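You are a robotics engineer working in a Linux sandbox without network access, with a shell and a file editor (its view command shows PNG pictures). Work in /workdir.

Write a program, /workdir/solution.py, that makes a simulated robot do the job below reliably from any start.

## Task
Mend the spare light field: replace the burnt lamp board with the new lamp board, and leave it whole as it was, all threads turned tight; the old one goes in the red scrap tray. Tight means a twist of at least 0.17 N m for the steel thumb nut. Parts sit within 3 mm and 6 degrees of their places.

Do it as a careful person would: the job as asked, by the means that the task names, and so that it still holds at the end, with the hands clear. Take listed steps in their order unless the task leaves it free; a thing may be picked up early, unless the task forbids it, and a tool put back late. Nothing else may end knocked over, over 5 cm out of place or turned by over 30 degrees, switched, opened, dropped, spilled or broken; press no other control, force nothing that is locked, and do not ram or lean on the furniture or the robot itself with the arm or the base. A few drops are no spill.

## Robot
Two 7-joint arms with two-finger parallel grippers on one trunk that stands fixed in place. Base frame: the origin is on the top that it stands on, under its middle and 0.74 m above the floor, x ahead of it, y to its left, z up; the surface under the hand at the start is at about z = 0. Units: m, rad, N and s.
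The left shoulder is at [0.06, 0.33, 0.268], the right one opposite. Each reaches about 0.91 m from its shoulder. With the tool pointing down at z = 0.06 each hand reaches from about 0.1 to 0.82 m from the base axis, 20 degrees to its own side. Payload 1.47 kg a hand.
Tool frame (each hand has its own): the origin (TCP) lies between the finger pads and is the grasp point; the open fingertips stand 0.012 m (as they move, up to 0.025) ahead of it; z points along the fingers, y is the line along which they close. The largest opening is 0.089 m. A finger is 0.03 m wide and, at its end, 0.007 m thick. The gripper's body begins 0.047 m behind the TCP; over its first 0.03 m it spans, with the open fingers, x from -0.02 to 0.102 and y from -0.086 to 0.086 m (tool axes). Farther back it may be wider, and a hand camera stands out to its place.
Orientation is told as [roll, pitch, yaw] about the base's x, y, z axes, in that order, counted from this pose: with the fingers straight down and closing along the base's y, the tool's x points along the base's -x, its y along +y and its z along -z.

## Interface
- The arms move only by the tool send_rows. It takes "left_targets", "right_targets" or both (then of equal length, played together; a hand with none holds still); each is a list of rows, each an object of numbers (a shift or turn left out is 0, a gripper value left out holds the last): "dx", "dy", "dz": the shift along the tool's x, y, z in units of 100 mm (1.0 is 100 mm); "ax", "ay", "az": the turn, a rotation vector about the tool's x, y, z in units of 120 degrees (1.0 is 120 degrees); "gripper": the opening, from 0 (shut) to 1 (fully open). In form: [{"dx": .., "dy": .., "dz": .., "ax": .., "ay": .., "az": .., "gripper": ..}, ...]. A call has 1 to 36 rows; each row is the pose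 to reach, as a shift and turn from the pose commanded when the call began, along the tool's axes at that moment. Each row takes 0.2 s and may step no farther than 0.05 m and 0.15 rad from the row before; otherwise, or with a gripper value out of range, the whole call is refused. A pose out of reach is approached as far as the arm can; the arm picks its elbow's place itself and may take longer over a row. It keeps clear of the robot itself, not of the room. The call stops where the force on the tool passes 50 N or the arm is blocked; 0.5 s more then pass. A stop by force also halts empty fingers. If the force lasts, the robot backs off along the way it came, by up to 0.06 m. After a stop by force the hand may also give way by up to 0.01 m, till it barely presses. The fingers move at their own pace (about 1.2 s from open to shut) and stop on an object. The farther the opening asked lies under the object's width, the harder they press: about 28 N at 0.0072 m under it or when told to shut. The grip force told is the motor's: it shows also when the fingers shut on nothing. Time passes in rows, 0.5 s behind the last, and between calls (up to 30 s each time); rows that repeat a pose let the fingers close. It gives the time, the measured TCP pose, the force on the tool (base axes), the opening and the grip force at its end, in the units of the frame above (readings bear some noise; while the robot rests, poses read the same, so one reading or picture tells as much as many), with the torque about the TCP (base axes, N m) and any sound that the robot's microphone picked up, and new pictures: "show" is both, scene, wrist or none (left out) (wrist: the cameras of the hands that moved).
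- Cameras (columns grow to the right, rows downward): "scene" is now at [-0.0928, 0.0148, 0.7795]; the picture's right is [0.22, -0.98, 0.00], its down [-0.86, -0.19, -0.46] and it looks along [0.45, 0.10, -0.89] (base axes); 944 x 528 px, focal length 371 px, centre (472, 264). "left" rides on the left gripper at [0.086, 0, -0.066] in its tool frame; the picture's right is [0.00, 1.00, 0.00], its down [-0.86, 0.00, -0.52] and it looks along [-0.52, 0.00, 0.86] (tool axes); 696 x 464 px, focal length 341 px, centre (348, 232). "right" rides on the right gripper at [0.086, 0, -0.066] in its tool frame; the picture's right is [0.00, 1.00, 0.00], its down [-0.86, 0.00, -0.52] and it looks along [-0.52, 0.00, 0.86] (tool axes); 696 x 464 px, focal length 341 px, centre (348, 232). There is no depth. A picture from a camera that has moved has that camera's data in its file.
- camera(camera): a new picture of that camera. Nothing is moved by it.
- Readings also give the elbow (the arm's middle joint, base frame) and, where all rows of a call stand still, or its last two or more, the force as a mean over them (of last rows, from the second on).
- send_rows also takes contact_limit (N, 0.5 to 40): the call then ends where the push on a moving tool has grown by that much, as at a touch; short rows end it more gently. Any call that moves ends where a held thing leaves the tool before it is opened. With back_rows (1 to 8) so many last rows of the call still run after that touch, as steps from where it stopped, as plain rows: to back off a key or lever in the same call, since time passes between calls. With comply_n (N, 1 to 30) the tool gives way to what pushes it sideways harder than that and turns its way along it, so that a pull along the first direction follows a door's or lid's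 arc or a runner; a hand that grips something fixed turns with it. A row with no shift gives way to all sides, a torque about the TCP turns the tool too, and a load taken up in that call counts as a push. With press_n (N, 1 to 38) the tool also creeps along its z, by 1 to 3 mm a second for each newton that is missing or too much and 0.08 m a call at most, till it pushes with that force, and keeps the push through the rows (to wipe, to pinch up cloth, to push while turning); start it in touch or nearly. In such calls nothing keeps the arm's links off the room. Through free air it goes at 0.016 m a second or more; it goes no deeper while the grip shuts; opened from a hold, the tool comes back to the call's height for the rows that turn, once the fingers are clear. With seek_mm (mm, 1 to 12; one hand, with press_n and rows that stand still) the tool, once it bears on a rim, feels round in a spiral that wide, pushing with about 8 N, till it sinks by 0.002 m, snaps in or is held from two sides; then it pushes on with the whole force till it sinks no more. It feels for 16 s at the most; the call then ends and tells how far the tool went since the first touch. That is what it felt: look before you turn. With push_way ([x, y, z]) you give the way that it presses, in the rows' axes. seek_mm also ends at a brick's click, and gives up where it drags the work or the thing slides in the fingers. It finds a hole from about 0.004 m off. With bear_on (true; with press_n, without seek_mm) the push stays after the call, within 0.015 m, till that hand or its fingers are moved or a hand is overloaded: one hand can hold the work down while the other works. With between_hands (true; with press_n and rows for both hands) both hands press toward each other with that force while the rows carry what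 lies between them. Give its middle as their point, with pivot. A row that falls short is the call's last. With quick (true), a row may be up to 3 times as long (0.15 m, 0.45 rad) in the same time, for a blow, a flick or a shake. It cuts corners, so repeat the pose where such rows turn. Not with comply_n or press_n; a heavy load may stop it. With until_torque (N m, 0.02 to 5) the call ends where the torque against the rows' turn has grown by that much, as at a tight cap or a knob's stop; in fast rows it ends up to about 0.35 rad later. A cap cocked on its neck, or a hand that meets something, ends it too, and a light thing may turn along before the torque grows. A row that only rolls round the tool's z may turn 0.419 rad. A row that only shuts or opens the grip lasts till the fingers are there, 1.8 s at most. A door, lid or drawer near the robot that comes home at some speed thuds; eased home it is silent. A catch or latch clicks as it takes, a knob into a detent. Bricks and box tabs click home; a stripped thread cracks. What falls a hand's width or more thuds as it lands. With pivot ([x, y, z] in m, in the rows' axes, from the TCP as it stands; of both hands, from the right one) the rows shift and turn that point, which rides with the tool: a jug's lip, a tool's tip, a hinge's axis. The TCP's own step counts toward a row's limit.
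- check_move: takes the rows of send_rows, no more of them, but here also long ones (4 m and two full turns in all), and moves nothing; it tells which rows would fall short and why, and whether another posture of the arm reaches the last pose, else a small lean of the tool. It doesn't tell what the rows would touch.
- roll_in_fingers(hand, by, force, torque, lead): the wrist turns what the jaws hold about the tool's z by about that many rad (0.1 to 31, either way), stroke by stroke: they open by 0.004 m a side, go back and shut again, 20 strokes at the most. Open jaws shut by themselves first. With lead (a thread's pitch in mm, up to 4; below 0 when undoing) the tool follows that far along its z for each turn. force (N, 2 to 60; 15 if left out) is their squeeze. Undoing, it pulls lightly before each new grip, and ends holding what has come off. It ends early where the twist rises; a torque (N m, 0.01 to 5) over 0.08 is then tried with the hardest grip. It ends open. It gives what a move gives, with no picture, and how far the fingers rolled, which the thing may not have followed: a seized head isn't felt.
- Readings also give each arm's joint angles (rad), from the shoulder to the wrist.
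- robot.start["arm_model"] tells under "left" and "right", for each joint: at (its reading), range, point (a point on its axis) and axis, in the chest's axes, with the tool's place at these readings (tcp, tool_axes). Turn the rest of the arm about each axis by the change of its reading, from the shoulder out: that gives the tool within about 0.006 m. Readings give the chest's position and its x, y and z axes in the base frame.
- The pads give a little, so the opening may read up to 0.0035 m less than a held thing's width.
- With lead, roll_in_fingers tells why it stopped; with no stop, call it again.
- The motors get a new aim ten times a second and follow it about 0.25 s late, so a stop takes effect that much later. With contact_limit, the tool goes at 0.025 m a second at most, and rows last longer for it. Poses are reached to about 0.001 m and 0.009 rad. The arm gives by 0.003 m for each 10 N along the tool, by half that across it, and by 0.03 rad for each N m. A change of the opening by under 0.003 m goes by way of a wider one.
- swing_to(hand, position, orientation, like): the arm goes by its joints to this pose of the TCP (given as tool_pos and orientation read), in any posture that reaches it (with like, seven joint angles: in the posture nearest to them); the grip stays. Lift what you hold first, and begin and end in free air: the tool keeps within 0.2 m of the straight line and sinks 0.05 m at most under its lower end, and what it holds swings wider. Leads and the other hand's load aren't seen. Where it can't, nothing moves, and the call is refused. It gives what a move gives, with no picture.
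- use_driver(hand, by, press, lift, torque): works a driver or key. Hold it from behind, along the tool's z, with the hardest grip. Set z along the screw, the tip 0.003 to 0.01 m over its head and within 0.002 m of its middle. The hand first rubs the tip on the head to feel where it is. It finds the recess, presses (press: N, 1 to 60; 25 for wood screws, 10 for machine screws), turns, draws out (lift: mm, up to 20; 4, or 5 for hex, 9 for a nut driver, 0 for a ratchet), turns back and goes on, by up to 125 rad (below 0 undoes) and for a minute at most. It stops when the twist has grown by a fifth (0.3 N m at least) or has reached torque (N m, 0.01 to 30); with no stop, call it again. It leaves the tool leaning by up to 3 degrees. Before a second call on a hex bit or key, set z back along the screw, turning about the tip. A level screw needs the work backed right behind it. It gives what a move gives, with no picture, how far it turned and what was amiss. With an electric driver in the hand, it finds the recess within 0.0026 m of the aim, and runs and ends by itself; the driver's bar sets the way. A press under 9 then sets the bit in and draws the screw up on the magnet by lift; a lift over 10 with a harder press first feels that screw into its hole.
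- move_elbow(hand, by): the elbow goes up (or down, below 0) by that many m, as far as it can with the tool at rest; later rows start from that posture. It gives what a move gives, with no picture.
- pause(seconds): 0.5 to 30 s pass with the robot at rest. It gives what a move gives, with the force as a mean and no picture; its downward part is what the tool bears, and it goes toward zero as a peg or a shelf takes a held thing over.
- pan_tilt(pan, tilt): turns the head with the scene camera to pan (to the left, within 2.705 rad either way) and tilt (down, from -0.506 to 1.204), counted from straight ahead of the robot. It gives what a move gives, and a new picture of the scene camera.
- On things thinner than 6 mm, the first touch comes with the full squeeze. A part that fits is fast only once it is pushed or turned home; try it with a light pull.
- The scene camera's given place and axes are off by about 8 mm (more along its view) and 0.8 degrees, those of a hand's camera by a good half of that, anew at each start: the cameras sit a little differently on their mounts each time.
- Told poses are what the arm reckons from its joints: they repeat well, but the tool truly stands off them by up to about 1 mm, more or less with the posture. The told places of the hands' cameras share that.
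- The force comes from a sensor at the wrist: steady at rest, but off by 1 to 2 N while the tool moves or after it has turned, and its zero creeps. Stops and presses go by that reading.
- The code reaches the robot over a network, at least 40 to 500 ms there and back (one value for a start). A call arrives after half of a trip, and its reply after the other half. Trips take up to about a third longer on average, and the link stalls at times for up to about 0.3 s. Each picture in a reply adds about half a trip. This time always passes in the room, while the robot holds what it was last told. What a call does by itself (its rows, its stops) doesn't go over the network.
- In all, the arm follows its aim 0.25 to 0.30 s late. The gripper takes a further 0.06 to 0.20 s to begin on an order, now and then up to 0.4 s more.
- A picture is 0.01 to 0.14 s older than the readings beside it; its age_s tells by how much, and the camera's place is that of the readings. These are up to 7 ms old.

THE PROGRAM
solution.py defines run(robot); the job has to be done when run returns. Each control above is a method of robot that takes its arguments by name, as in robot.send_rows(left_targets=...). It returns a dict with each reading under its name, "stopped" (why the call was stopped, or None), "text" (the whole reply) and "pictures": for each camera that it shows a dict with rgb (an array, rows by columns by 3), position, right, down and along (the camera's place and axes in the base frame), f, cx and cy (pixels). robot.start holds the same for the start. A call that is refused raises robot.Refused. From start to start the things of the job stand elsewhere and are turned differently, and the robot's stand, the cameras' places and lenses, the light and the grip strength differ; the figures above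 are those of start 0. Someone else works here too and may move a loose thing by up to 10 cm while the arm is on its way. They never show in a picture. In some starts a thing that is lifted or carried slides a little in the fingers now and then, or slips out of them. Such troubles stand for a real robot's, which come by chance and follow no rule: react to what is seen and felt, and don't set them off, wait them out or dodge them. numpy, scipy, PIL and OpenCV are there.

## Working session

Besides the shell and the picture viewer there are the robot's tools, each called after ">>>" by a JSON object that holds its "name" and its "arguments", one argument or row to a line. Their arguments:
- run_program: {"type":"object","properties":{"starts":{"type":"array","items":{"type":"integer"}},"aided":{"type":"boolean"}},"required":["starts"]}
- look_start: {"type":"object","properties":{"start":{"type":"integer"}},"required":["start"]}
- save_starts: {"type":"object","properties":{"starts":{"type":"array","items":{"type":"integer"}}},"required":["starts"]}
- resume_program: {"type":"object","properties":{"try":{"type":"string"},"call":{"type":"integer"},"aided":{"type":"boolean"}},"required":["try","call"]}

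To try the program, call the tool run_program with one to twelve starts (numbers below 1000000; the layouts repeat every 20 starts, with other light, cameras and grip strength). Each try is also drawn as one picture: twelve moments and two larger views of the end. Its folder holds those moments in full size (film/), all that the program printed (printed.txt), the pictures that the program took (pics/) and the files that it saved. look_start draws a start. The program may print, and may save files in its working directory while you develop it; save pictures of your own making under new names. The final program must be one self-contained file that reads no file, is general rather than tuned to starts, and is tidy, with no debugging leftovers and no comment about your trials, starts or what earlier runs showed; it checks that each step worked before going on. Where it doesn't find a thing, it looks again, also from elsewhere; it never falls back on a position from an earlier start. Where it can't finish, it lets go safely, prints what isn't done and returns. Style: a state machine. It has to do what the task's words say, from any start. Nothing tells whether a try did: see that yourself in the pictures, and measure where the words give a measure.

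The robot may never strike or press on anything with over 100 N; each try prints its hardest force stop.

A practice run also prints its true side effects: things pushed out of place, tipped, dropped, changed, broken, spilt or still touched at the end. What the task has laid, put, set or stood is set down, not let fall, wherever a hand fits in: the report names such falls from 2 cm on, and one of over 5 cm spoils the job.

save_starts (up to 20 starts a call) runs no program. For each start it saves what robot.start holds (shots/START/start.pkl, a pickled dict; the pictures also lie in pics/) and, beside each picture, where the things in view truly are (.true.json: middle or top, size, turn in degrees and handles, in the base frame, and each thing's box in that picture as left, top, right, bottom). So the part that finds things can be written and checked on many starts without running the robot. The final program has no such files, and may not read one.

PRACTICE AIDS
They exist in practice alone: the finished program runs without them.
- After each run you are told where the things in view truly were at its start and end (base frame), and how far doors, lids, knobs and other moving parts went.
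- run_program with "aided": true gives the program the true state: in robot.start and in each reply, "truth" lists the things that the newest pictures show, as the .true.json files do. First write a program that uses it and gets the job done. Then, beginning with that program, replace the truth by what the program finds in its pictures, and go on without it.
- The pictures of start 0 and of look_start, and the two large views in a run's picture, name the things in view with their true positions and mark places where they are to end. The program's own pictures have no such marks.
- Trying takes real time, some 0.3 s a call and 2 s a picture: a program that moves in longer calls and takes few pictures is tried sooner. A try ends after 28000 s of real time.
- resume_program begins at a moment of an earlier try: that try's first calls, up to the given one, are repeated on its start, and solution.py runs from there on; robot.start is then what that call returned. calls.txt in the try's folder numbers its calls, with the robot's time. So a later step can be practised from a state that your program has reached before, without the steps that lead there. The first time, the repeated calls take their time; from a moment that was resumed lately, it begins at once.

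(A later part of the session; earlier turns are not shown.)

>>> {"name": "run_program", "arguments": {
  "starts": [0,2,3,10],
  "aided": true
}}

```text
start 0: the program ran to its end; ended at 934 s after 445 calls; force stops 0; side effects: none; picture: runs/012_start0/film.png
truly, at the start (base frame, m): light field housing middle [0.238, 0.045, 0.036], turned -90.0 degrees; new lamp board middle [0.394, 0.263, 0.018], turned -56.0 degrees; opal pane middle [0.238, 0.045, 0.049], turned -90.0 degrees; wooden field frame middle [0.238, 0.045, 0.054], turned -90.0 degrees; steel thumb nut middle [0.238, 0.113, 0.057], turned -90.0 degrees; steel thumb nut middle [0.238, -0.023, 0.057], turned -90.0 degrees; scrap tray top [0.225, -0.155, 0.013], turned 90.0 degrees; light field leaflet middle [0.573, 0.098, 0.133], turned -90.0 degrees; red scrap tray middle [0.225, -0.155, 0.02], turned -90.0 degrees; repair kit board middle [0.3, 0.045, 0.005], turned -90.0 degrees
truly, at the end (base frame, m): light field housing middle [0.238, 0.045, 0.036], turned -90.0 degrees; opal pane middle [0.239, 0.045, 0.049], turned -90.0 degrees; wooden field frame middle [0.239, 0.045, 0.054], turned -90.0 degrees; steel thumb nut middle [0.238, 0.113, 0.057], turned -172.0 degrees; steel thumb nut middle [0.238, -0.023, 0.057], turned 150.0 degrees; burnt lamp board middle [0.227, -0.154, 0.022], turned -90.0 degrees; scrap tray top [0.225, -0.155, 0.013], turned 90.0 degrees; repair kit board middle [0.3, 0.045, 0.005], turned -90.0 degrees; light field leaflet middle [0.573, 0.098, 0.133], turned -90.0 degrees; red scrap tray middle [0.225, -0.155, 0.02], turned -90.0 degrees
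Done: the light field is closed with the new lamp board, and the burnt one lies in the scrap tray.

start 2: the program ran to its end; ended at 888 s after 461 calls; force stops 0; side effects: none; picture: runs/012_start2/film.png
truly, at the start (base frame, m): light field housing middle [0.288, -0.005, 0.036], turned -90.0 degrees; new lamp board middle [0.449, 0.28, 0.017], turned 98.0 degrees; opal pane middle [0.288, -0.005, 0.049], turned -90.0 degrees; wooden field frame middle [0.288, -0.005, 0.054], turned -90.0 degrees; steel thumb nut middle [0.288, 0.063, 0.057], turned -90.0 degrees; steel thumb nut middle [0.288, -0.073, 0.057], turned -90.0 degrees; scrap tray top [0.275, -0.205, 0.013], turned 90.0 degrees; repair kit board middle [0.35, -0.005, 0.005], turned -90.0 degrees; light field leaflet middle [0.617, -0.062, 0.133], turned -88.0 degrees; red scrap tray middle [0.275, -0.205, 0.02], turned -90.0 degrees
truly, at the end (base frame, m): light field housing middle [0.287, -0.005, 0.036], turned -90.0 degrees; opal pane middle [0.287, -0.004, 0.049], turned -90.0 degrees; wooden field frame middle [0.287, -0.005, 0.054], turned -90.0 degrees; steel thumb nut middle [0.287, 0.063, 0.057], turned 177.0 degrees; steel thumb nut middle [0.287, -0.073, 0.057], turned 166.0 degrees; burnt lamp board middle [0.275, -0.204, 0.022], turned -90.0 degrees; scrap tray top [0.275, -0.205, 0.013], turned 90.0 degrees; repair kit board middle [0.35, -0.005, 0.005], turned -90.0 degrees; light field leaflet middle [0.617, -0.062, 0.133], turned -88.0 degrees; red scrap tray middle [0.275, -0.205, 0.02], turned -90.0 degrees
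Done: the light field is closed with the new lamp board, and the burnt one lies in the scrap tray.

start 3: the program ran to its end; ended at 1288 s after 663 calls; force stops 0; side effects: none; picture: runs/012_start3/film.png
truly, at the start (base frame, m): light field housing middle [0.238, 0.045, 0.036], turned -90.0 degrees; new lamp board middle [0.388, 0.141, 0.018], turned 165.0 degrees; opal pane middle [0.238, 0.045, 0.049], turned -90.0 degrees; wooden field frame middle [0.238, 0.045, 0.054], turned -90.0 degrees; steel thumb nut middle [0.238, 0.113, 0.057], turned -90.0 degrees; steel thumb nut middle [0.238, -0.023, 0.057], turned -90.0 degrees; scrap tray top [0.225, -0.155, 0.013], turned 90.0 degrees; light field leaflet middle [0.565, 0.053, 0.133], turned -89.0 degrees; red scrap tray middle [0.225, -0.155, 0.02], turned -90.0 degrees; repair kit board middle [0.3, 0.045, 0.005], turned -90.0 degrees
truly, at the end (base frame, m): light field housing middle [0.238, 0.045, 0.036], turned -90.0 degrees; opal pane middle [0.238, 0.046, 0.049], turned -90.0 degrees; wooden field frame middle [0.239, 0.045, 0.054], turned -90.0 degrees; steel thumb nut middle [0.238, 0.113, 0.057], turned 174.0 degrees; steel thumb nut middle [0.238, -0.023, 0.057], turned 114.0 degrees; burnt lamp board middle [0.227, -0.156, 0.022], turned -90.0 degrees; scrap tray top [0.225, -0.155, 0.013], turned 90.0 degrees; repair kit board middle [0.3, 0.045, 0.005], turned -90.0 degrees; light field leaflet middle [0.565, 0.053, 0.133], turned -89.0 degrees; red scrap tray middle [0.225, -0.155, 0.02], turned -90.0 degrees
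Could not fit the new lamp board yet: the new lamp board is no longer where it was
Could not put the pane back yet: the pane sits badly in the hand
Could not put the pane back yet: the pane sits badly in the hand
Done: the light field is closed with the new lamp board, and the burnt one lies in the scrap tray.

start 10: the program ran to its end; ended at 936 s after 452 calls; force stops 0; side effects: none; picture: runs/012_start10/film.png
truly, at the start (base frame, m): light field housing middle [0.288, -0.055, 0.036], turned -90.0 degrees; new lamp board middle [0.44, 0.172, 0.018], turned -23.0 degrees; opal pane middle [0.288, -0.055, 0.049], turned -90.0 degrees; wooden field frame middle [0.288, -0.055, 0.054], turned -90.0 degrees; steel thumb nut middle [0.288, 0.013, 0.057], turned -90.0 degrees; steel thumb nut middle [0.288, -0.123, 0.057], turned -90.0 degrees; scrap tray top [0.275, -0.255, 0.013], turned 90.0 degrees; red scrap tray middle [0.275, -0.255, 0.02], turned -90.0 degrees; light field leaflet middle [0.613, -0.01, 0.133], turned -90.0 degrees; repair kit board middle [0.35, -0.055, 0.005], turned -90.0 degrees
truly, at the end (base frame, m): light field housing middle [0.288, -0.054, 0.036], turned -90.0 degrees; opal pane middle [0.288, -0.054, 0.049], turned -90.0 degrees; wooden field frame middle [0.288, -0.055, 0.054], turned -90.0 degrees; steel thumb nut middle [0.288, 0.014, 0.057], turned -142.0 degrees; steel thumb nut middle [0.288, -0.122, 0.057], turned -151.0 degrees; burnt lamp board middle [0.275, -0.254, 0.022], turned -90.0 degrees; scrap tray top [0.275, -0.255, 0.013], turned 90.0 degrees; repair kit board middle [0.35, -0.055, 0.005], turned -90.0 degrees; light field leaflet middle [0.613, -0.01, 0.133], turned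 -90.0 degrees; red scrap tray middle [0.275, -0.255, 0.02], turned -90.0 degrees
Done: the light field is closed with the new lamp board, and the burnt one lies in the scrap tray.
```

```bash
cd /workdir && cp -r src src_v1 && grep -v '      \. ' runs/012_start0/log.txt | cut -c1-170; ls runs/012_start0 | grep -v pkl
```

```text
   0.0 #0 STATE survey 
   0.0 #0    search kit ['kit [298.9  32.5   4.3] y89.2 t0.1 q0.68', 'kit [299.1  40.7   4.4] y-90.8 t0.1 q0.63']
  18.5 #9    search field frame ['field frame [240.1  46.5  53.1] y89.6 t0.0 ERR [ 2.1  1.5 -0.9] y-90.0 t0 q0.84']
  40.3 #19    refine1 field frame [240.1  45.9  52.8] y89.6 t0.2 ERR [ 2.1  0.9 -1.2] y-90.0 t0 q0.79
  40.3 #19    refine1 field frame [237.4  47.3  51.6] y89.5 t0.4 ERR [-0.6  2.3 -2.4] y-90.0 t0 q0.83
  40.3 #19    refine1 field frame [236.8  48.2  53. ] y89.6 t0.3 ERR [-1.2  3.2 -1. ] y-90.0 t0 q0.77
  40.3 #19    refine1 field frame [234.9  44.7  52.6] y89.6 t0.1 ERR [-3.1 -0.3 -1.4] y-90.0 t0 q0.82
  40.3 #19    refine1 field frame [237.1  42.5  52.6] y89.6 t0.0 ERR [-0.9 -2.5 -1.4] y-90.0 t0 q0.80
  40.3 #19    refine1 field frame [237.5  45.3  54.2] y90.4 t0.1 ERR [-0.5  0.3  0.2] y-90.0 t0 q0.76
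  40.3 #19    refine1 field frame [237.6  45.2  53.8] y90.4 t0.3 ERR [-0.4  0.2 -0.2] y-90.0 t0 q0.83
  40.3 #19    refine1 field frame [237.5  45.3  53.9] y90.4 t0.3 ERR [-0.5  0.3 -0.1] y-90.0 t0 q0.77
  40.3 #19    refine1 field frame [237.6  45.1  54.1] y90.4 t0.2 ERR [-0.4  0.1  0.1] y-90.0 t0 q0.82
  40.3 #19    refine1 field frame [237.5  45.2  54. ] y90.4 t0.2 ERR [-0.5  0.2  0. ] y-90.0 t0 q0.80
  40.3 #19    calib field frame [237.6  45.2  54. ] y90.4 t0.1 ERR [-0.4  0.2 -0. ] y-90.0 t0 [ -1.04  -1.73  -2.28   1.81   1.64 -14.81] [0.76 0.82 0.76 0.82 0.79]
  40.3 #19    search kit ['kit [300.   44.7   3.1] y90.4 t0.1 ERR [-0.  -0.3 -1.9] y-90.0 t0 q0.65']
  40.3 #19    search red scrap ['red scrap [ 227.3 -155.9   20.1] y90.6 t0.1 ERR [ 2.3 -0.9  0.1] y-90.0 t0 q0.74']
  55.4 #23    refine2 red scrap [ 225.8 -153.7   17. ] y90.4 t0.2 ERR [ 0.8  1.3 -3. ] y-90.0 t0 q0.76
  55.4 #23    search new ['new [392.6 263.6  16. ] y124.9 t1.4 ERR [-1.4  0.6 -2. ] y-56.0 t0 q0.72']
  55.4 #23    search new ['new [ 462.  -135.7   26.5] y-77.1 t148.2 ERR [  68.  -398.7    8.5] y-56.0 t0 q0.29', 'new [251.7  62.8  51.2] y-169.9 t158.6 ERR [-142.3 -200.
  69.6 #27    refine2 new [393.6 262.7  17.7] y124.6 t0.3 ERR [-0.4 -0.3 -0.3] y-56.0 t0 q0.84
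  69.6 #27 STATE undo thumb nut
  77.9 #31    refine2 field frame [237.7  44.8  54. ] y90.4 t0.2 ERR [-0.3 -0.2 -0. ] y-90.0 t0 q0.92
  77.9 #31   field housing [237.8  44.8  35.5] y90.4 t0.0 ERR [-0.2 -0.2 -0.5] y-90.0 t0
  84.2 #35    refine2 nut [237.9 -23.   56.7] y-0.0 t0.3 ERR [-0.1  0.  -0.3] y-90.0 t0 q0.81
  95.6 #41   reached nut [237.9 -22.9  56.6] y0.0 t0.0 ERR [-0.1  0.1 -0.4] y-90.0 t0 cost 0.00 [ 0.  0. 28.]
 171.8 #54    refine1 nut [238.1 -21.8  82.9] y2.9 t0.6 ERR [ 0.1  1.2 -0.1] y-10.0 t0 q0.85
 171.8 #54   in hand [ 1.4   0.07 28.26] [-92.88   0.42  -0.53]
 180.6 #57    refine1 nut [318.6 -83.2  31.3] y-175.5 t1.3 ERR [-0.4 -0.2  0.3] y170.0 t1 q0.88
 180.6 #57   in hand [ 1.6   0.31 28.05] [-94.65  -0.81  -0.44]
 184.8 #59    refine1 nut [318.9 -83.8  16.4] y-175.6 t0.5 ERR [-0.1 -0.8  0.4] y170.0 t1 q0.97
 184.8 #59   in hand [ 1.58  0.13 28.03] [-94.65  -0.06  -0.31]
 184.8 #59   lowered 0.000473760253439804 goal [318.62 -82.88   9.  ] off [ 0.32 -0.92  0.36] tilt 0.5
 196.5 #68    refine2 nut [319.4 -83.1  16.1] y-7.9 t1.0 ERR [ 0.4 -0.1  0.1] y170.0 t0 q0.86
 196.5 #68 STATE undo thumb nut
 202.9 #72    refine2 field frame [237.8  44.7  54.1] y90.4 t0.1 ERR [-0.2 -0.3  0.1] y-90.0 t0 q0.93
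 202.9 #72   field housing [237.8  44.7  35.5] y90.4 t0.0 ERR [-0.2 -0.3 -0.5] y-90.0 t0
 209.4 #76    refine2 nut [237.9 112.7  57.1] y-0.0 t0.9 ERR [-0.1 -0.3  0.1] y-90.0 t0 q0.84
 220.8 #82   reached nut [237.9 113.   56.6] y0.0 t0.0 ERR [-0.1 -0.  -0.4] y-90.0 t0 cost 0.00 [ 0.  0. 28.]
 289.5 #94    refine1 nut [238.  114.3  83.8] y-0.3 t0.6 ERR [-1.   0.3  0.8] y32.0 t0 q0.91
 289.5 #94   in hand [ 0.6   0.08 27.47] [-89.78   0.22  -0.31]
 298.2 #97    refine1 nut [346.6 166.5  31.7] y-179.6 t1.2 ERR [-0.4 -0.5  0.7] y-148.0 t0 q0.80
 298.2 #97   in hand [ 1.08 -0.23 26.96] [-90.29   1.43  -0.25]
 302.4 #99    refine1 nut [346.5 167.2  16.8] y179.1 t0.7 ERR [-0.5 -0.8  0.8] y-148.0 t1 q0.86
 302.4 #99   in hand [ 1.21  0.03 26.9 ] [-88.9    0.54  -0.47]
 302.4 #99   lowered 0.0009585039986941372 goal [346.73 167.34   9.  ] off [-0.32 -0.2   0.8 ] tilt 0.7
 310.7 #105    refine2 nut [346.9 167.9  16.3] y0.0 t0.5 ERR [-0.1 -0.1  0.3] y-148.0 t0 q0.89
 310.7 #105 STATE take_off frame
 316.9 #109    refine2 field frame [237.8  44.7  53.9] y90.4 t0.4 ERR [-0.2 -0.3 -0.1] y-90.0 t0 q0.91
 316.9 #109   field housing [237.8  44.8  35.5] y90.4 t0.0 ERR [-0.2 -0.2 -0.5] y-90.0 t0
 326.7 #116   reached field frame [237.8  44.7  53.9] y90.4 t0.0 ERR [-0.2 -0.3 -0.1] y-90.0 t0 cost 0.00 [-34.   -51.79  33.74]
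 333.3 #119    refine1 field frame [236.7  44.5  80.8] y90.6 t0.1 ERR [-1.3  0.5 -0.2] y-90.0 t0 q0.84
 333.3 #119   in hand [-33.73  46.26  43.06] [-0.34  9.65  0.26]
 340.2 #123    refine1 field frame [377.9  44.7  34.8] y90.2 t0.1 ERR [-1.1 -0.3 -1.2] y-90.0 t0 q0.86
 340.2 #123   in hand [-33.65  46.27  43.11] [-0.4   9.68  0.18]
 344.4 #125    refine1 field frame [378.1  44.5  18.4] y90.1 t0.1 ERR [-0.9  0.5 -0.6] y-90.0 t0 q0.88
 344.4 #125   in hand [-33.52  46.2   42.89] [-0.37  9.74  0.16]
 344.4 #125   lowered -0.0004849700739494138 goal [377.95  45.28   9.  ] off [ 0.12 -0.72 -0.57] tilt 0.1
 353.0 #131    refine2 field frame [379.   44.   19.1] y90.1 t0.2 ERR [0.  0.  0.1] y-90.0 t0 q0.89
 353.0 #131 STATE take_off pane
 360.2 #135    refine2 pane [237.7  44.6  49.2] y90.5 t0.1 ERR [-0.3 -0.4  0.2] y-90.0 t0 q0.93
 360.2 #135   field housing [237.8  44.8  35.5] y90.4 t0.0 ERR [-0.2 -0.2 -0.5] y-90.0 t0
 369.3 #142   reached pane [237.7  44.6  49.1] y90.5 t0.0 ERR [-0.3 -0.4  0.1] y-90.0 t0 cost 0.00 [  0.   -63.    29.17]
 375.8 #145    refine1 pane [237.4  43.5  76.6] y90.6 t0.4 ERR [-0.6 -0.5 -0.4] y-90.0 t0 q0.71
 375.8 #145   in hand [ 0.88 63.13 29.89] [-0.16  0.5  -0.14]
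 382.2 #149    refine1 pane [238.1 229.2  32.4] y90.5 t0.1 ERR [-0.9 -0.8  0.4] y-90.0 t0 q0.65
 382.2 #149   in hand [ 0.93 63.01 29.94] [-0.19  0.59 -0.18]
 386.5 #151    refine1 pane [238.2 229.   16.6] y90.6 t0.1 ERR [-0.8 -1.  -0.4] y-90.0 t0 q0.83
 386.5 #151   in hand [ 0.81 63.11 29.97] [-0.22  0.57 -0.13]
 386.5 #151   lowered -0.00031176130854271983 goal [237.56 229.22   9.  ] off [ 0.67 -0.21 -0.41] tilt 0.1
 395.0 #157    refine2 pane [238.5 229.1  17.2] y90.7 t0.1 ERR [-0.5 -0.9  0.2] y-90.0 t0 q0.95
 395.0 #157 STATE scrap 
 402.2 #161    refine2 red scrap [ 225.9 -154.4   18.1] y90.3 t0.2 ERR [ 0.9  0.6 -1.9] y-90.0 t0 q0.79
 410.7 #165    refine2 housing [237.8  44.6  35.6] y90.4 t0.2 ERR [-0.2 -0.4 -0.4] y-90.0 t0 q0.94
 410.7 #165   field housing [237.9  44.6  35.5] y90.4 t0.0 ERR [-0.1 -0.4 -0.5] y-90.0 t0
 418.7 #169    refine2 burnt [237.8  44.8  25.7] y90.4 t0.6 ERR [-0.2 -0.2 -0.3] y-90.0 t0 q0.77
 428.0 #176   reached burnt [237.7  44.8  25.8] y90.4 t0.0 ERR [-0.3 -0.2 -0.2] y-90.0 t0 cost 0.00 [ 0.    0.   30.46]
 434.5 #179    refine1 burnt [237.7  44.6  54.2] y90.7 t0.6 ERR [-0.3 -0.4  0.2] y-90.0 t0 q0.76
 434.5 #179   in hand [ 0.03  0.1  30.21] [-0.39  0.14 -0.7 ]
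 441.8 #183    refine1 burnt [ 225.9 -154.9   37.3] y90.2 t0.6 ERR [-0.1 -0.9  1.3] y-90.0 t1 q0.80
 441.8 #183   in hand [-0.16  0.04 30.28] [-0.39  0.04 -0.32]
 446.9 #185    refine1 burnt [ 225.7 -154.6   23.5] y90.2 t0.2 ERR [-0.3 -0.6  1.5] y-90.0 t0 q0.77
 446.9 #185   in hand [-0.12  0.08 30.32] [-0.4   0.29 -0.42]
 446.9 #185   lowered 0.001524175534475529 goal [ 225.95 -154.34   13.  ] off [-0.23 -0.29  1.48] tilt 0.2
 455.3 #191    refine2 burnt [ 226.8 -154.8   22.6] y90.2 t0.5 ERR [-0.2 -0.8  0.6] y-90.0 t0 q0.78
 455.3 #191 STATE mount new lamp board
 462.2 #195    refine2 housing [237.9  44.7  35.7] y90.3 t0.0 ERR [-0.1 -0.3 -0.3] y-90.0 t0 q0.94
 462.2 #195   field housing [237.9  44.7  35.5] y90.3 t0.0 ERR [-0.1 -0.3 -0.5] y-90.0 t0
 470.9 #199    refine2 new [394.  262.5  17.6] y124.5 t0.4 ERR [ 0.  -0.5 -0.4] y-56.0 t0 q0.81
 480.4 #206   reached new [393.9 262.4  17.9] y124.5 t0.0 ERR [-0.1 -0.6 -0.1] y-56.0 t0 cost 0.00 [ 0.    0.   30.46]
 486.9 #209    refine1 new [393.7 263.1  46.1] y125.3 t0.3 ERR [-0.3  0.1  0.1] y-55.0 t0 q0.78
 486.9 #209   in hand [-0.31  0.06 30.3 ] [-0.54  0.24  0.01]
 493.9 #213    refine1 new [238.9  43.9  49.5] y90.3 t0.2 ERR [-1.1 -0.1  0.5] y-90.0 t0 q0.76
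 493.9 #213   in hand [ 0.02  0.1  29.78] [-0.49  0.12  0.08]
 500.3 #218    refine1 new [238.2  44.4  30.2] y90.3 t0.4 ERR [-0.8 -0.6  0.2] y-90.0 t0 q0.77
 500.3 #218   in hand [-0.16  0.05 30.25] [-0.36  0.24 -0.05]
 500.3 #218   lowered 0.004225742611967537 goal [237.87  44.65  17.  ] off [ 0.35 -0.25  4.15] tilt 0.4
 507.0 #223    refine1 new [237.6  44.8  50.4] y90.3 t0.3 ERR [-0.4 -0.2  0.4] y-90.0 t1 q0.78
 507.0 #223   in hand [ 0.02  0.07 29.75] [-0.39  0.51 -0.01]
 513.9 #228    refine1 new [238.1  45.5  26. ] y90.6 t0.3 ERR [-0.9  0.5 -0. ] y-90.0 t0 q0.77
 513.9 #228   in hand [-0.28  0.05 30.11] [-0.31  0.19 -0.09]
 513.9 #228   lowered 6.1031919257083234e-05 goal [237.87  44.65  17.  ] off [ 0.17  0.77 -0.  ] tilt 0.3
 522.9 #234    refine2 new [238.5  45.2  25.8] y90.5 t0.8 ERR [-0.5  0.2 -0.2] y-90.0 t0 q0.82
 522.9 #234 STATE mount pane
 529.2 #238    refine2 housing [237.8  44.6  35.5] y90.4 t0.2 ERR [-0.2 -0.4 -0.5] y-90.0 t0 q0.92
 529.2 #238   field housing [237.8  44.6  35.5] y90.4 t0.0 ERR [-0.2 -0.4 -0.5] y-90.0 t0
 536.3 #242    refine2 pane [238.6 229.2  17.2] y90.7 t0.1 ERR [-0.4 -0.8  0.2] y-90.0 t0 q0.94
 545.3 #249   reached pane [238.6 229.2  17.1] y90.7 t0.0 ERR [-0.4 -0.8  0.1] y-90.0 t0 cost 0.00 [  0.   -63.    29.17]
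 551.8 #252    refine1 pane [238.7 228.6  44.6] y90.8 t0.3 ERR [-0.3 -0.4 -0.4] y-89.0 t0 q0.69
 551.8 #252   in hand [ 0.25 63.01 29.81] [-0.22  0.27  0.08]
 557.0 #255    refine1 pane [237.2  44.2  85.7] y90.3 t0.2 ERR [-0.8 -0.8 -0.3] y-90.0 t0 q0.69
 557.0 #255   in hand [ 0.18 63.1  30.04] [-0.16  0.54  0.21]
 565.4 #260    refine1 pane [238.8  43.9  49.7] y90.4 t0.1 ERR [-0.2 -1.1  0.7] y-90.0 t0 q0.54
 565.4 #260   in hand [ 0.3  62.78 29.54] [-0.28  0.58  0.06]
 565.4 #260   lowered 0.0007300555909916656 goal [237.76  44.58  41.  ] off [ 1.04 -0.67  0.66] tilt 0.1
 573.8 #266    refine2 pane [238.4  45.   49.1] y90.4 t0.1 ERR [-0.6 -0.   0.1] y-90.0 t0 q0.91
 573.8 #266 STATE mount frame
 579.9 #270    refine2 pane [238.6  44.9  48.9] y90.4 t0.1 ERR [-0.4 -0.1 -0.1] y-90.0 t0 q0.94
 579.9 #270   field housing [237.9  44.7  35.5] y90.4 t0.0 ERR [-0.1 -0.3 -0.5] y-90.0 t0
 586.1 #274    refine2 field frame [379.1  44.1  19.2] y90.1 t0.2 ERR [0.1 0.1 0.2] y-90.0 t0 q0.94
 595.5 #281   reached field frame [379.   44.   19.2] y90.1 t0.0 ERR [0.  0.  0.2] y-90.0 t0 cost 0.00 [-34.   -51.79  33.74]
 602.0 #284    refine1 field frame [377.5  43.9  46.6] y90.5 t0.1 ERR [-1.5 -0.1 -0.4] y-90.0 t0 q0.87
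 602.0 #284   in hand [-33.89  46.25  43.04] [-0.42  9.71  0.16]
 606.7 #287    refine1 field frame [237.7  44.7  86.6] y90.5 t0.1 ERR [-1.3 -0.3 -0.4] y-90.0 t0 q0.85
 606.7 #287   in hand [-33.95  46.2   43.07] [-0.37  9.82  0.25]
 614.9 #292    refine1 field frame [237.6  45.   53.7] y90.1 t0.2 ERR [-1.4 -0.  -0.3] y-90.0 t0 q0.83
 614.9 #292   in hand [-33.89  46.3   42.83] [-0.42  9.64  0.31]
 614.9 #292   lowered -0.00014247576442341647 goal [237.87  44.73  44.  ] off [-0.31  0.24 -0.3 ] tilt 0.2
 623.5 #298    refine2 field frame [238.2  44.5  54.2] y90.1 t0.2 ERR [-0.8 -0.5  0.2] y-90.0 t0 q0.93
 623.5 #298 STATE fasten thumb nut
 623.5 #298 STATE mount thumb nut
 630.0 #302    refine2 field frame [238.1  44.6  54.1] y90.1 t0.4 ERR [-0.9 -0.4  0.1] y-90.0 t0 q0.85
 630.0 #302   field housing [237.7  44.8  35.5] y90.5 t0.0 ERR [-0.3 -0.2 -0.5] y-90.0 t0
 638.5 #308    refine2 nut [319.3 -83.2  16.2] y6.1 t0.3 ERR [ 0.3 -0.2  0.2] y170.0 t0 q0.86
 648.6 #316   reached nut [319.3 -83.1  16.1] y0.0 t0.0 ERR [ 0.3 -0.1  0.1] y170.0 t0 cost 0.00 [ 0.    0.   27.92]
 655.1 #319    refine1 nut [319.1 -82.6  43.6] y2.4 t0.8 ERR [-0.9  0.4 -0.4] y169.0 t1 q0.90
 655.1 #319   in hand [-0.11  0.07 28.25] [87.91  0.73  0.25]
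 659.8 #322    refine1 nut [238.3 -23.2  83.7] y2.6 t0.4 ERR [-0.7 -0.2 -0.3] y169.0 t0 q0.93
 659.8 #322   in hand [-0.17  0.01 28.35] [87.63  0.98  0.1 ]
 666.5 #327    refine1 nut [237.8 -24.   63.8] y1.9 t0.7 ERR [-0.2 -1.   0.8] y169.0 t0 q0.90
 666.5 #327   in hand [ 0.75 -0.04 27.52] [88.27  1.2  -0.19]
 666.5 #327   lowered 0.00043761232055483656 goal [238.29 -23.23  56.5 ] off [-0.52 -0.87  0.29] tilt 0.7
 674.8 #333    refine2 nut [238.2 -23.5  63.2] y5.2 t1.5 ERR [ 0.2 -0.5  0.2] y169.0 t0 q0.83
 687.7 #339   reached nut [237.9 -23.3  63.2] y0.0 t0.0 ERR [-0.1 -0.3  0.2] y169.0 t0 cost 0.00 [ 0.  0. 28.]
 742.8 #347 STATE pull_tight 
 768.1 #366    refine2 nut [238.2 -23.   56.4] y4.5 t1.0 ERR [ 0.2  0.  -0.6] y150.0 t0 q0.83
 768.1 #366 STATE fasten thumb nut
 768.1 #366 STATE mount thumb nut
 774.1 #370    refine2 field frame [238.5  44.6  54.3] y90.1 t0.1 ERR [-0.5 -0.4  0.3] y-90.0 t0 q0.93
 774.1 #370   field housing [238.   44.8  35.5] y90.5 t0.0 ERR [ 0.  -0.2 -0.5] y-90.0 t0
 782.2 #375    refine2 nut [346.9 167.8  16.5] y0.0 t0.6 ERR [-0.1 -0.2  0.5] y-148.0 t0 q0.89
 790.9 #382   reached nut [346.9 167.8  16.3] y0.0 t0.0 ERR [-0.1 -0.2  0.3] y-148.0 t0 cost 0.00 [ 0.    0.   27.92]
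 797.4 #385    refine1 nut [346.7 167.9  43.7] y-0.0 t0.0 ERR [-0.3 -0.1  0.7] y-149.0 t0 q0.70
 797.4 #385   in hand [-0.14  0.13 28.45] [89.67  0.22  0.19]
 801.9 #388    refine1 nut [237.3 112.9  84.3] y0.5 t0.1 ERR [-0.7 -0.1  0.3] y-149.0 t0 q0.84
 801.9 #388   in hand [-0.21  0.07 28.51] [89.19  0.47  0.15]
 808.6 #393    refine1 nut [237.7 111.8  64.1] y1.8 t0.9 ERR [-0.3 -1.2  1.1] y-149.0 t0 q0.85
 808.6 #393   in hand [ 0.98  0.1  27.68] [88.37  0.31 -0.73]
 808.6 #393   lowered 0.0008086702509825933 goal [237.51 112.76  56.5 ] off [ 0.15 -1.1   0.63] tilt 0.9
 816.8 #399    refine2 nut [238.  112.9  63.2] y0.0 t0.5 ERR [ 0.  -0.1  0.2] y-149.0 t0 q0.85
 829.6 #405   reached nut [237.9 112.9  63.4] y0.0 t0.0 ERR [-0.1 -0.1  0.4] y-149.0 t0 cost 0.00 [ 0.  0. 28.]
 885.1 #413 STATE pull_tight 
 909.4 #431    refine2 nut [238.2 112.9  57.4] y5.6 t0.3 ERR [ 0.2 -0.1  0.4] y-172.0 t0 q0.85
 909.4 #431 STATE check 
 915.6 #435    refine2 field frame [238.2  44.9  54.1] y90.0 t0.1 ERR [-0.8 -0.1  0.1] y-90.0 t0 q0.93
 915.6 #435   field housing [237.8  45.1  35.5] y90.4 t0.0 ERR [-0.2  0.1 -0.5] y-90.0 t0
 922.0 #439    refine2 red scrap [ 226.3 -154.    17.5] y90.3 t0.1 ERR [ 1.3  1.  -2.5] y-90.0 t0 q0.73
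 928.9 #443    refine2 burnt [ 227.4 -154.7   22. ] y90.1 t0.6 ERR [ 0.4 -0.7 -0. ] y-90.0 t0 q0.66
 933.9 #445 PRINT Done: the light field is closed with the new lamp board, and the burnt one lies in the scrap tray.
 933.9 #445 END cpu 48.452299964
calls.txt
film
film.png
log.txt
pics
printed.txt
solution.py
```

View /workdir/runs/012_start0/film.png

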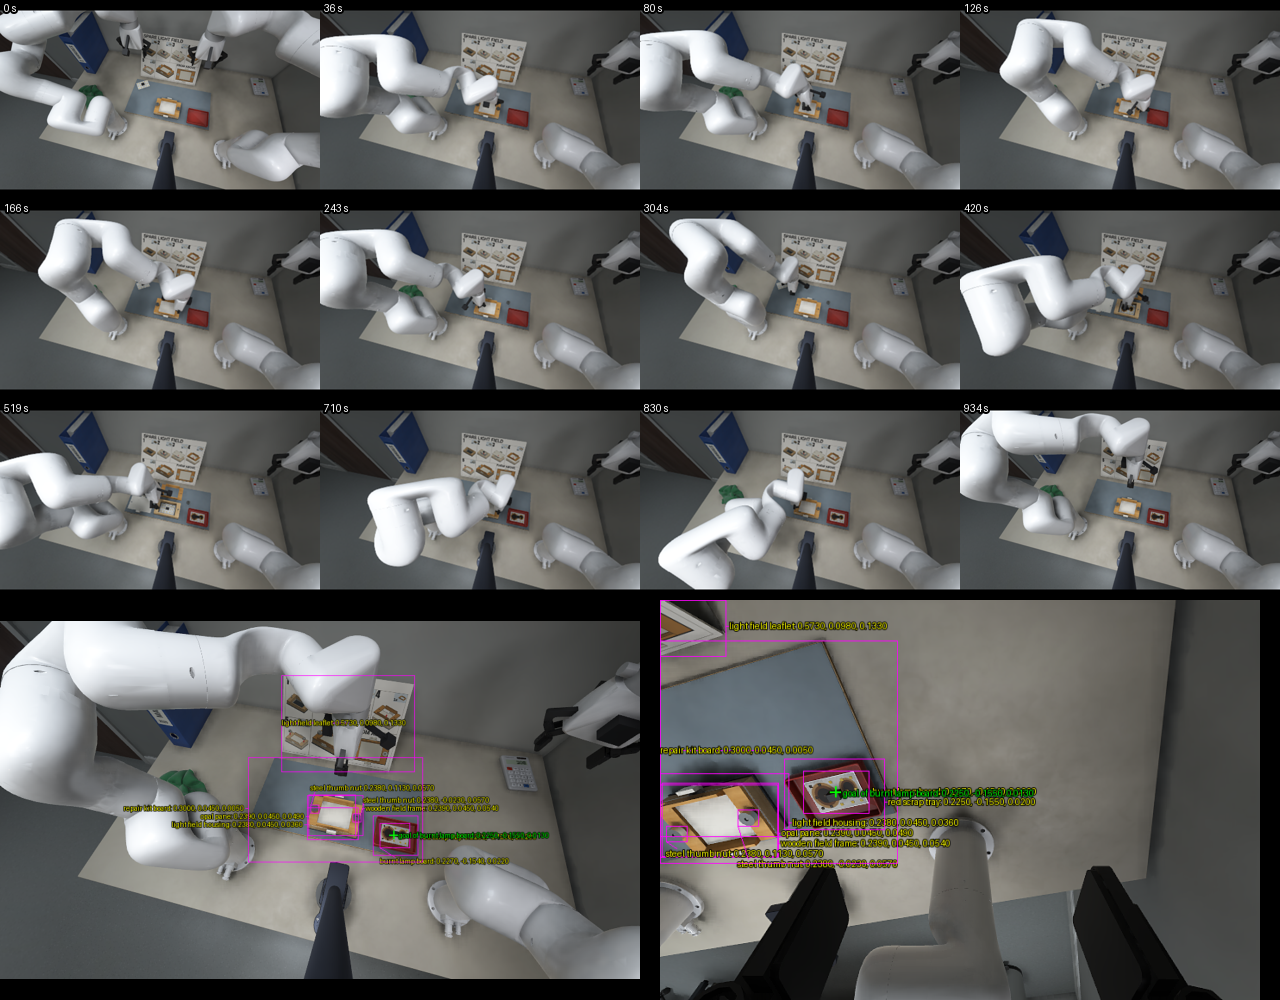

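```bash
cd /workdir && awk '$1>=685 && $1<=762' runs/012_start0/log.txt | cut -c1-260; echo; for r in 0 2 3 10; do echo start $r; awk '/STATE pull_tight/{f=1} /refine2/{if(f)print "";f=0} f&&/Tz/{for(i=1;i<=NF;i++) if($i=="Tz") printf "%s ", $(i+1)}' runs/012_start$r/log.txt; done
```

```text
 685.6 #338       . send 1  p [237.7 -23.4 100.8] o [0.002, 0.0, -1.571] F [0.0, 0.0, -0.1] Tz -0.01 w 0.0365 q [-0.4 -0.6  1.5  2.4  0.8  0.9  2.1]  
 687.7 #339       . send 6 {'contact_limit': 4.0} p [238.4 -23.2  84.5] o [0.002, 0.0, -1.571] F [0.1, -0.2, 0.0] Tz 0.01 w 0.0365 q [-0.5 -0.6  1.6  2.4  0.8  0.9  2.1]  
 687.7 #339   reached nut [237.9 -23.3  63.2] y0.0 t0.0 ERR [-0.1 -0.3  0.2] y169.0 t0 cost 0.00 [ 0.  0. 28.]
 694.9 #340       . send 28 {'until_torque': 0.12} p [238.2 -23.7  83.8] o [0.0, 0.002, -1.567] F [-0.4, -0.1, -0.1] Tz -0.01 w 0.0365 q [-0.5 -0.6  1.6  2.4  0.9  0.9  2. ]  
 702.3 #341       . send 28 {'until_torque': 0.12} p [238.4 -23.7  82.4] o [0.0, 0.005, -1.569] F [-0.3, 0.0, 0.0] Tz 0.0 w 0.0355 q [-0.5 -0.7  1.6  2.4  0.9  0.9  2. ]  
 709.8 #342       . send 28 {'until_torque': 0.12} p [238.1 -23.3  81.5] o [0.0, 0.002, -1.564] F [0.0, -0.1, -0.4] Tz 0.0 w 0.0355 q [-0.5 -0.7  1.6  2.4  0.9  0.9  2. ]  
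 717.0 #343       . send 28 {'until_torque': 0.12} p [238.6 -23.2  80.7] o [0.002, 0.002, -1.566] F [0.0, -0.1, -0.3] Tz -0.01 w 0.0355 q [-0.5 -0.7  1.6  2.4  0.9  0.9  2. ]  
 724.5 #344       . send 28 {'until_torque': 0.12} p [237.8 -23.2  79.8] o [0.0, 0.003, -1.569] F [-0.1, 0.2, 0.1] Tz 0.0 w 0.0365 q [-0.5 -0.7  1.6  2.4  0.9  0.9  2. ]  
 732.3 #345       . send 28 {'until_torque': 0.12} p [237.9 -23.6  79.1] o [-0.002, 0.0, -1.566] F [0.2, 0.2, 0.0] Tz 0.0 w 0.0355 q [-0.5 -0.7  1.6  2.4  0.9  0.9  2. ]  
 740.0 #346       . send 28 {'until_torque': 0.12} p [237.8 -23.3  78.9] o [0.0, -0.002, -1.564] F [0.1, 0.0, 0.1] Tz -0.01 w 0.0365 q [-0.5 -0.7  1.6  2.4  0.9  0.9  2. ]  
 742.8 #347       . send 28 {'until_torque': 0.12} p [238.4 -23.4  78.2] o [0.0, -0.003, 2.71] F [-0.5, -0.5, 0.0] Tz -0.07 w 0.024 q [-0.6 -0.2  1.7  2.5  0.3  0.7  0.4] STOP stopped in row 8 (left hand): the torque grew by the amount asked; the commanded pos
 742.8 #347 STATE pull_tight 
 744.2 #348       . send 2  p [238.4 -23.4  78.1] o [-0.002, -0.002, 2.722] F [0.0, -0.2, -0.3] Tz -0.01 w 0.036 q [-0.6 -0.2  1.7  2.5  0.3  0.7  0.4]  
 746.1 #349       . send 5  p [237.9 -23.3  77.7] o [-0.002, 0.0, -3.038] F [0.0, -0.2, -0.2] Tz -0.01 w 0.036 q [-0.5 -0.3  1.7  2.5  0.5  0.7  0.8]  
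 747.2 #350       . send 1  p [237.9 -23.3  77.7] o [-0.002, 0.0, -3.049] F [0.1, -0.3, 0.0] Tz -0.01 w 0.036 q [-0.5 -0.3  1.7  2.5  0.5  0.7  0.8]  
 748.2 #351       . send 1  p [237.9 -23.3  77.7] o [-0.002, 0.0, -3.049] F [0.1, -0.3, -0.2] Tz -0.01 w 0.036 q [-0.5 -0.3  1.7  2.5  0.5  0.7  0.8]  
 750.0 #352       . send 2  p [237.5 -23.4  78.8] o [-0.002, -0.001, -3.049] F [-0.6, -0.5, 0.0] Tz 0.0 w 0.0245 q [-0.5 -0.3  1.7  2.5  0.5  0.7  0.8]  
 751.1 #353       . send 1  p [237.5 -23.3  78.8] o [-0.002, -0.002, -3.093] F [-0.3, -0.9, 0.0] Tz 0.0 w 0.0245 q [-0.5 -0.3  1.7  2.5  0.5  0.7  0.8]  
 752.1 #354       . send 1  p [237.5 -23.3  78.8] o [-0.002, 0.0, 3.14] F [0.5, -0.9, -0.2] Tz 0.03 w 0.0245 q [-0.5 -0.3  1.7  2.5  0.5  0.7  0.7]  
 753.2 #355       . send 1  p [237.5 -23.3  78.7] o [-0.002, -0.002, 3.093] F [-0.3, -0.7, -0.1] Tz 0.03 w 0.0245 q [-0.5 -0.3  1.7  2.5  0.5  0.7  0.7]  
 754.3 #356       . send 1  p [237.5 -23.3  78.7] o [-0.002, -0.002, 3.041] F [-0.7, 0.4, 1.5] Tz 0.13 w 0.0245 q [-0.5 -0.3  1.7  2.5  0.4  0.7  0.7]  
 755.3 #357       . send 1  p [237.5 -23.3  78.7] o [-0.002, -0.002, 2.993] F [-0.7, 0.8, 1.5] Tz 0.17 w 0.0245 q [-0.5 -0.3  1.7  2.5  0.4  0.7  0.6]  
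 756.4 #358       . send 1  p [237.5 -23.3  78.7] o [-0.002, -0.002, 2.941] F [-1.0, 0.9, 1.4] Tz 0.2 w 0.0245 q [-0.5 -0.3  1.7  2.5  0.4  0.7  0.6]  
 757.4 #359       . send 1  p [237.5 -23.2  78.7] o [-0.002, -0.002, 2.894] F [0.1, 0.8, 0.5] Tz 0.24 w 0.0245 q [-0.6 -0.2  1.7  2.5  0.4  0.7  0.6]  
 758.4 #360       . send 1  p [237.5 -23.2  78.7] o [-0.002, -0.002, 2.843] F [-0.6, 0.5, 0.8] Tz 0.27 w 0.0245 q [-0.6 -0.2  1.7  2.5  0.4  0.7  0.5]  
 760.1 #361       . send 2  p [237.5 -23.2  78.7] o [-0.002, -0.002, 2.833] F [0.1, -0.2, 0.0] Tz -0.01 w 0.0365 q [-0.6 -0.2  1.7  2.5  0.4  0.7  0.5]  
 761.1 #362       . send 1  p [237.7 -23.5 103. ] o [-0.002, 0.0, 2.833] F [0.2, -0.1, -0.1] Tz -0.01 w 0.0365 q [-0.3 -0.2  1.4  2.5  0.4  0.7  0.5]  

start 0
-0.01 -0.01 -0.01 -0.01 0.0 0.0 0.03 0.03 0.13 0.17 0.2 0.24 0.27 -0.01 -0.01 -0.03 -0.02 0.0 0.01 
0.0 0.0 0.0 0.0 0.0 0.01 0.12 0.06 0.15 0.18 0.17 0.33 -0.01 -0.01 -0.01 0.0 0.0 0.0 
start 2
-0.02 -0.02 -0.02 -0.02 0.04 0.18 0.26 -0.02 -0.02 0.0 -0.01 0.0 -0.01 
-0.01 -0.01 -0.01 -0.01 -0.06 0.18 0.13 0.27 -0.01 -0.01 -0.01 0.0 0.0 0.0 
start 3
0.0 0.0 0.0 0.02 0.06 0.15 0.18 0.21 0.26 0.24 0.25 0.29 0.33 0.02 0.01 -0.02 -0.02 0.0 -0.01 
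0.01 0.02 0.01 0.01 0.02 0.14 0.13 0.1 0.06 0.03 -0.03 0.23 0.29 0.42 0.02 0.02 0.03 0.02 0.01 0.02 
start 10
0.02 0.01 0.01 0.02 0.02 0.12 0.19 0.2 0.22 0.18 0.25 0.24 0.25 0.17 0.19 0.14 0.1 0.06 0.02 -0.08 0.19 0.32 0.02 0.01 -0.01 0.0 0.01 0.01 
0.01 0.02 0.01 0.02 0.02 0.23 0.24 0.24 0.2 0.2 0.05 0.14 0.13 0.08 0.06 -0.01 0.02 0.18 0.3 0.25 0.43 0.02 0.01 -0.02 -0.03 0.05 0.02 
```

```bash
cd /workdir && for r in 2 3 10; do echo == $r; grep -E 'STATE|PRINT|lowered|calib|NOT CONF|END|check' runs/012_start$r/log.txt | cut -c1-170; done
```

```text
== 2
   0.0 #0 STATE survey 
  35.9 #19    calib field frame [287.4  -4.9  54. ] y-90.0 t0.1 ERR [-0.6  0.1 -0. ] y-90.0 t0 [-2.81  2.79 -3.71 -4.97  1.6  -1.26] [0.81 0.82 0.82 0.76 0.81]
  65.5 #27 STATE undo thumb nut
 166.7 #58   lowered 0.0009501200842643512 goal [ 366.83 -132.      9.  ] off [ 0.34 -0.76  0.9 ] tilt 0.2
 177.6 #67 STATE undo thumb nut
 279.3 #98   lowered 0.0009976209433785778 goal [397.09 117.97   9.  ] off [ 0.59 -0.57  0.91] tilt 0.4
 287.4 #104 STATE take_off frame
 317.0 #124   lowered 0.00031307780576174046 goal [427.27  -4.36   9.  ] off [ 0.19  0.62 -0.28] tilt 0.6
 325.6 #130 STATE take_off pane
 355.1 #150   lowered 0.0004364711857716558 goal [288.45 180.78   9.  ] off [ 0.05 -0.51  0.14] tilt 0.3
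 362.3 #156 STATE scrap 
 405.3 #184   lowered 0.00017999729393561661 goal [ 274.72 -204.02   13.  ] off [-0.17  0.11  0.15] tilt 0.1
 412.9 #190 STATE mount new lamp board
 454.8 #217   lowered 0.005559688662402029 goal [286.75  -5.49  17.  ] off [ 0.02 -0.46  5.52] tilt 0.2
 467.0 #227   lowered 0.0003320718630485178 goal [286.75  -5.49  17.  ] off [ 0.45 -0.36  0.28] tilt 0.3
 474.5 #233 STATE mount pane
 511.6 #259   lowered 0.01087461600404574 goal [286.83  -5.5   41.  ] off [0.09 0.56 3.59] tilt 6.4
 524.8 #268   lowered 0.01191094856297345 goal [286.83  -5.5   41.  ] off [ 0.91 -0.23 11.63] tilt 0.3
 537.3 #277   lowered 0.0007477505342768989 goal [286.83  -4.6   41.  ] off [-0.04  0.27 -0.49] tilt 1.1
 544.6 #283 STATE mount frame
 581.5 #309   lowered 0.0006014639632795082 goal [286.71  -5.39  44.  ] off [-0.04 -0.03  0.12] tilt 0.4
 589.2 #315 STATE fasten thumb nut
 589.2 #315 STATE mount thumb nut
 626.8 #344   lowered 0.006109012348732831 goal [286.57 -73.39  56.5 ] off [-0.05 -0.56  5.94] tilt 0.8
 636.9 #353   lowered 0.0006329464044505378 goal [286.57 -73.39  56.5 ] off [-0.12 -0.85  0.56] tilt 0.4
 716.0 #373 STATE pull_tight 
 733.3 #386 STATE fasten thumb nut
 733.3 #386 STATE mount thumb nut
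 771.3 #413   lowered 0.002170354478979772 goal [287.33  62.52  56.5 ] off [-0.55 -0.82  2.01] tilt 0.8
 849.1 #433 STATE pull_tight 
 867.4 #447 STATE check 
 888.0 #461 PRINT Done: the light field is closed with the new lamp board, and the burnt one lies in the scrap tray.
 888.0 #461 END cpu 50.222441382
== 3
   0.0 #0 STATE survey 
  39.2 #19    calib field frame [238.6  45.2  54. ] y90.4 t0.0 ERR [ 0.6  0.2 -0. ] y-90.0 t0 [ 0.98  1.39 -1.18 -4.19 -8.23  4.41] [0.76 0.79 0.76 0.74 0.75]
  67.8 #27 STATE undo thumb nut
 181.5 #59   lowered 0.0004031532238964533 goal [ 320.63 -123.25    9.  ] off [ 0.31 -0.13  0.32] tilt 0.4
 190.1 #65 STATE undo thumb nut
 296.4 #96   lowered 0.0012839289305573293 goal [349.82 226.82   9.  ] off [-0.36  0.4   0.83] tilt 2.2
 304.6 #102 STATE take_off frame
 337.7 #122   lowered -0.00045906290411759296 goal [380.65  -0.41   9.  ] off [ 0.71 -0.26 -0.7 ] tilt 0.2
 346.4 #128 STATE take_off pane
 380.1 #148   lowered 0.0014795629096832214 goal [241.11 229.27   9.  ] off [-0.38  0.07  0.86] tilt 0.5
 388.6 #154 STATE scrap 
 435.8 #182   lowered 0.0020373816470302675 goal [ 228.16 -156.35   13.  ] off [ 0.26 -0.13  1.84] tilt 0.9
 445.9 #188 STATE mount new lamp board
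 464.8 #199 PRINT Could not fit the new lamp board yet: the new lamp board is no longer where it was
 464.8 #199 STATE recover 
 471.6 #203 STATE mount new lamp board
 483.8 #211   NOT CONFIRMED new lamp board
 543.0 #240   lowered 0.0002669797300676943 goal [239.49  45.17  17.  ] off [-0.27 -0.83  0.13] tilt 0.7
 551.7 #246 STATE mount pane
 594.2 #272   lowered 0.008059905853993986 goal [239.27  45.06  41.  ] off [ 0.36 -0.43  6.56] tilt 1.3
 608.6 #281   lowered 0.010286545975056204 goal [239.27  45.06  41.  ] off [ 2.34 -1.68  7.18] tilt 2.7
 621.3 #290   lowered 0.024729058485082937 goal [239.26  45.96  41.  ] off [ 0.03  2.92 22.75] tilt 1.7
 632.6 #299   lowered 0.027726743470940986 goal [239.27  44.16  41.  ] off [ 0.38 -1.   25.01] tilt 2.3
 644.8 #309   lowered 0.02990425987369024 goal [238.37  45.05  41.  ] off [-0.51  4.82 28.  ] tilt 1.6
 646.2 #310 PRINT Could not put the pane back yet: the pane sits badly in the hand
 646.2 #310 STATE recover 
 666.4 #318 STATE mount pane
 710.6 #344   lowered 0.007892400175129856 goal [239.31  44.73  41.  ] off [ 0.5  -0.42  6.65] tilt 1.1
 725.2 #353   lowered 0.010695596786434051 goal [239.31  44.73  41.  ] off [ 2.09 -1.3   7.51] tilt 2.7
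 738.2 #362   lowered 0.020779514781554577 goal [239.31  45.63  41.  ] off [ 0.18 -0.58 20.71] tilt 0.3
 750.4 #371   lowered 0.022271634528732535 goal [239.32  43.83  41.  ] off [ 0.15 -0.63 22.12] tilt 0.1
 761.5 #380   lowered 0.025744008784714438 goal [238.41  44.72  41.  ] off [ 0.67 -1.48 25.18] tilt 0.6
 772.2 #389   lowered 0.02620735682649549 goal [240.21  44.73  41.  ] off [ 0.67 -0.45 25.45] tilt 1.2
 773.7 #390 PRINT Could not put the pane back yet: the pane sits badly in the hand
 773.7 #390 STATE recover 
 793.6 #398 STATE mount pane
 835.9 #424   lowered 0.007267933775415646 goal [239.43  44.94  41.  ] off [ 0.34 -0.19  5.99] tilt 1.1
 850.9 #433   lowered 0.002348472600135834 goal [239.43  44.94  41.  ] off [ 1.77 -2.52  1.12] tilt 1.0
 864.0 #442   lowered 0.025185976397011457 goal [239.42  45.84  41.  ] off [-0.04  4.13 22.61] tilt 2.2
 875.1 #451   lowered 0.024301488014844518 goal [239.43  44.04  41.  ] off [ 0.39 -0.33 23.72] tilt 0.6
 886.4 #460   lowered 0.02645159723319878 goal [238.53  44.94  41.  ] off [ 1.24 -0.82 25.76] tilt 0.6
 897.1 #469   lowered 0.02505445570989786 goal [240.33  44.95  41.  ] off [ 0.25 -0.63 24.68] tilt 0.5
 910.4 #478   lowered -0.00010188406976183867 goal [238.42  45.94  41.  ] off [ 0.15 -0.03 -0.42] tilt 0.3
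 918.9 #484 STATE mount frame
 960.6 #510   lowered 0.002162117627287602 goal [239.7   45.15  44.  ] off [-0.62 -0.26  0.72] tilt 1.4
 969.3 #516 STATE fasten thumb nut
 969.3 #516 STATE mount thumb nut
1011.1 #543   lowered 0.0015302683977940212 goal [239.82 -22.8   56.5 ] off [-0.4  -1.46  1.35] tilt 0.8
1090.4 #563 STATE pull_tight 
1116.4 #582 STATE fasten thumb nut
1116.4 #582 STATE mount thumb nut
1160.4 #609   lowered 0.0017026142797150756 goal [239.2  112.94  56.5 ] off [-0.31 -1.41  1.47] tilt 1.1
1238.6 #629 STATE pull_tight 
1264.6 #649 STATE check 
1287.5 #663 PRINT Done: the light field is closed with the new lamp board, and the burnt one lies in the scrap tray.
1287.5 #663 END cpu 70.989709854
== 10
   0.0 #0 STATE survey 
  38.9 #19    calib field frame [288.  -54.3  54. ] y-89.9 t0.1 ERR [ 0.   0.7 -0. ] y-90.0 t0 [-0.85 -1.76  0.25  5.6   5.47 -7.87] [0.74 0.81 0.76 0.8  0.79]
  68.2 #27 STATE undo thumb nut
 175.7 #58   lowered 0.0009363313388330123 goal [ 372.46 -182.27    9.  ] off [0.16 0.5  0.87] tilt 0.3
 187.7 #67 STATE undo thumb nut
 295.0 #98   lowered 0.0011947312053432052 goal [397.23  67.75   9.  ] off [ 0.51 -1.26  1.07] tilt 0.6
 304.1 #104 STATE take_off frame
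 337.3 #124   lowered 0.00024366861518802102 goal [427.64 -54.52   9.  ] off [-0.36 -0.6  -0.14] tilt 0.4
 346.4 #130 STATE take_off pane
 379.2 #150   lowered 0.0010215158162627802 goal [288.48 130.35   9.  ] off [0.01 0.36 0.93] tilt 0.1
 387.6 #156 STATE scrap 
 434.8 #184   lowered 0.00049377514925808 goal [ 274.02 -253.63   13.  ] off [0.44 0.12 0.48] tilt 0.1
 443.4 #190 STATE mount new lamp board
 489.4 #217   lowered 0.0008710718267955983 goal [288.26 -54.6   17.  ] off [ 0.18 -0.39  0.8 ] tilt 0.3
 498.0 #223 STATE mount pane
 541.7 #249   lowered 0.0008538686602138634 goal [288.22 -54.41  41.  ] off [-0.38 -0.13  0.21] tilt 0.5
 550.7 #255 STATE mount frame
 592.6 #281   lowered 0.00030540931713148034 goal [288.05 -54.27  44.  ] off [ 0.04  0.09 -0.2 ] tilt 0.5
 601.5 #287 STATE fasten thumb nut
 601.5 #287 STATE mount thumb nut
 644.8 #316   lowered 0.0006278182097237961 goal [ 288.15 -122.64   56.5 ] off [-0.14 -0.9   0.54] tilt 0.4
 724.8 #336 STATE pull_tight 
 759.1 #364 STATE fasten thumb nut
 759.1 #364 STATE mount thumb nut
 800.4 #391   lowered 0.000859461864460967 goal [288.37  13.15  56.5 ] off [-0.71 -0.47  0.75] tilt 0.5
 878.6 #411 STATE pull_tight 
 912.5 #438 STATE check 
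 936.0 #452 PRINT Done: the light field is closed with the new lamp board, and the burnt one lies in the scrap tray.
 936.0 #452 END cpu 47.832113933
```

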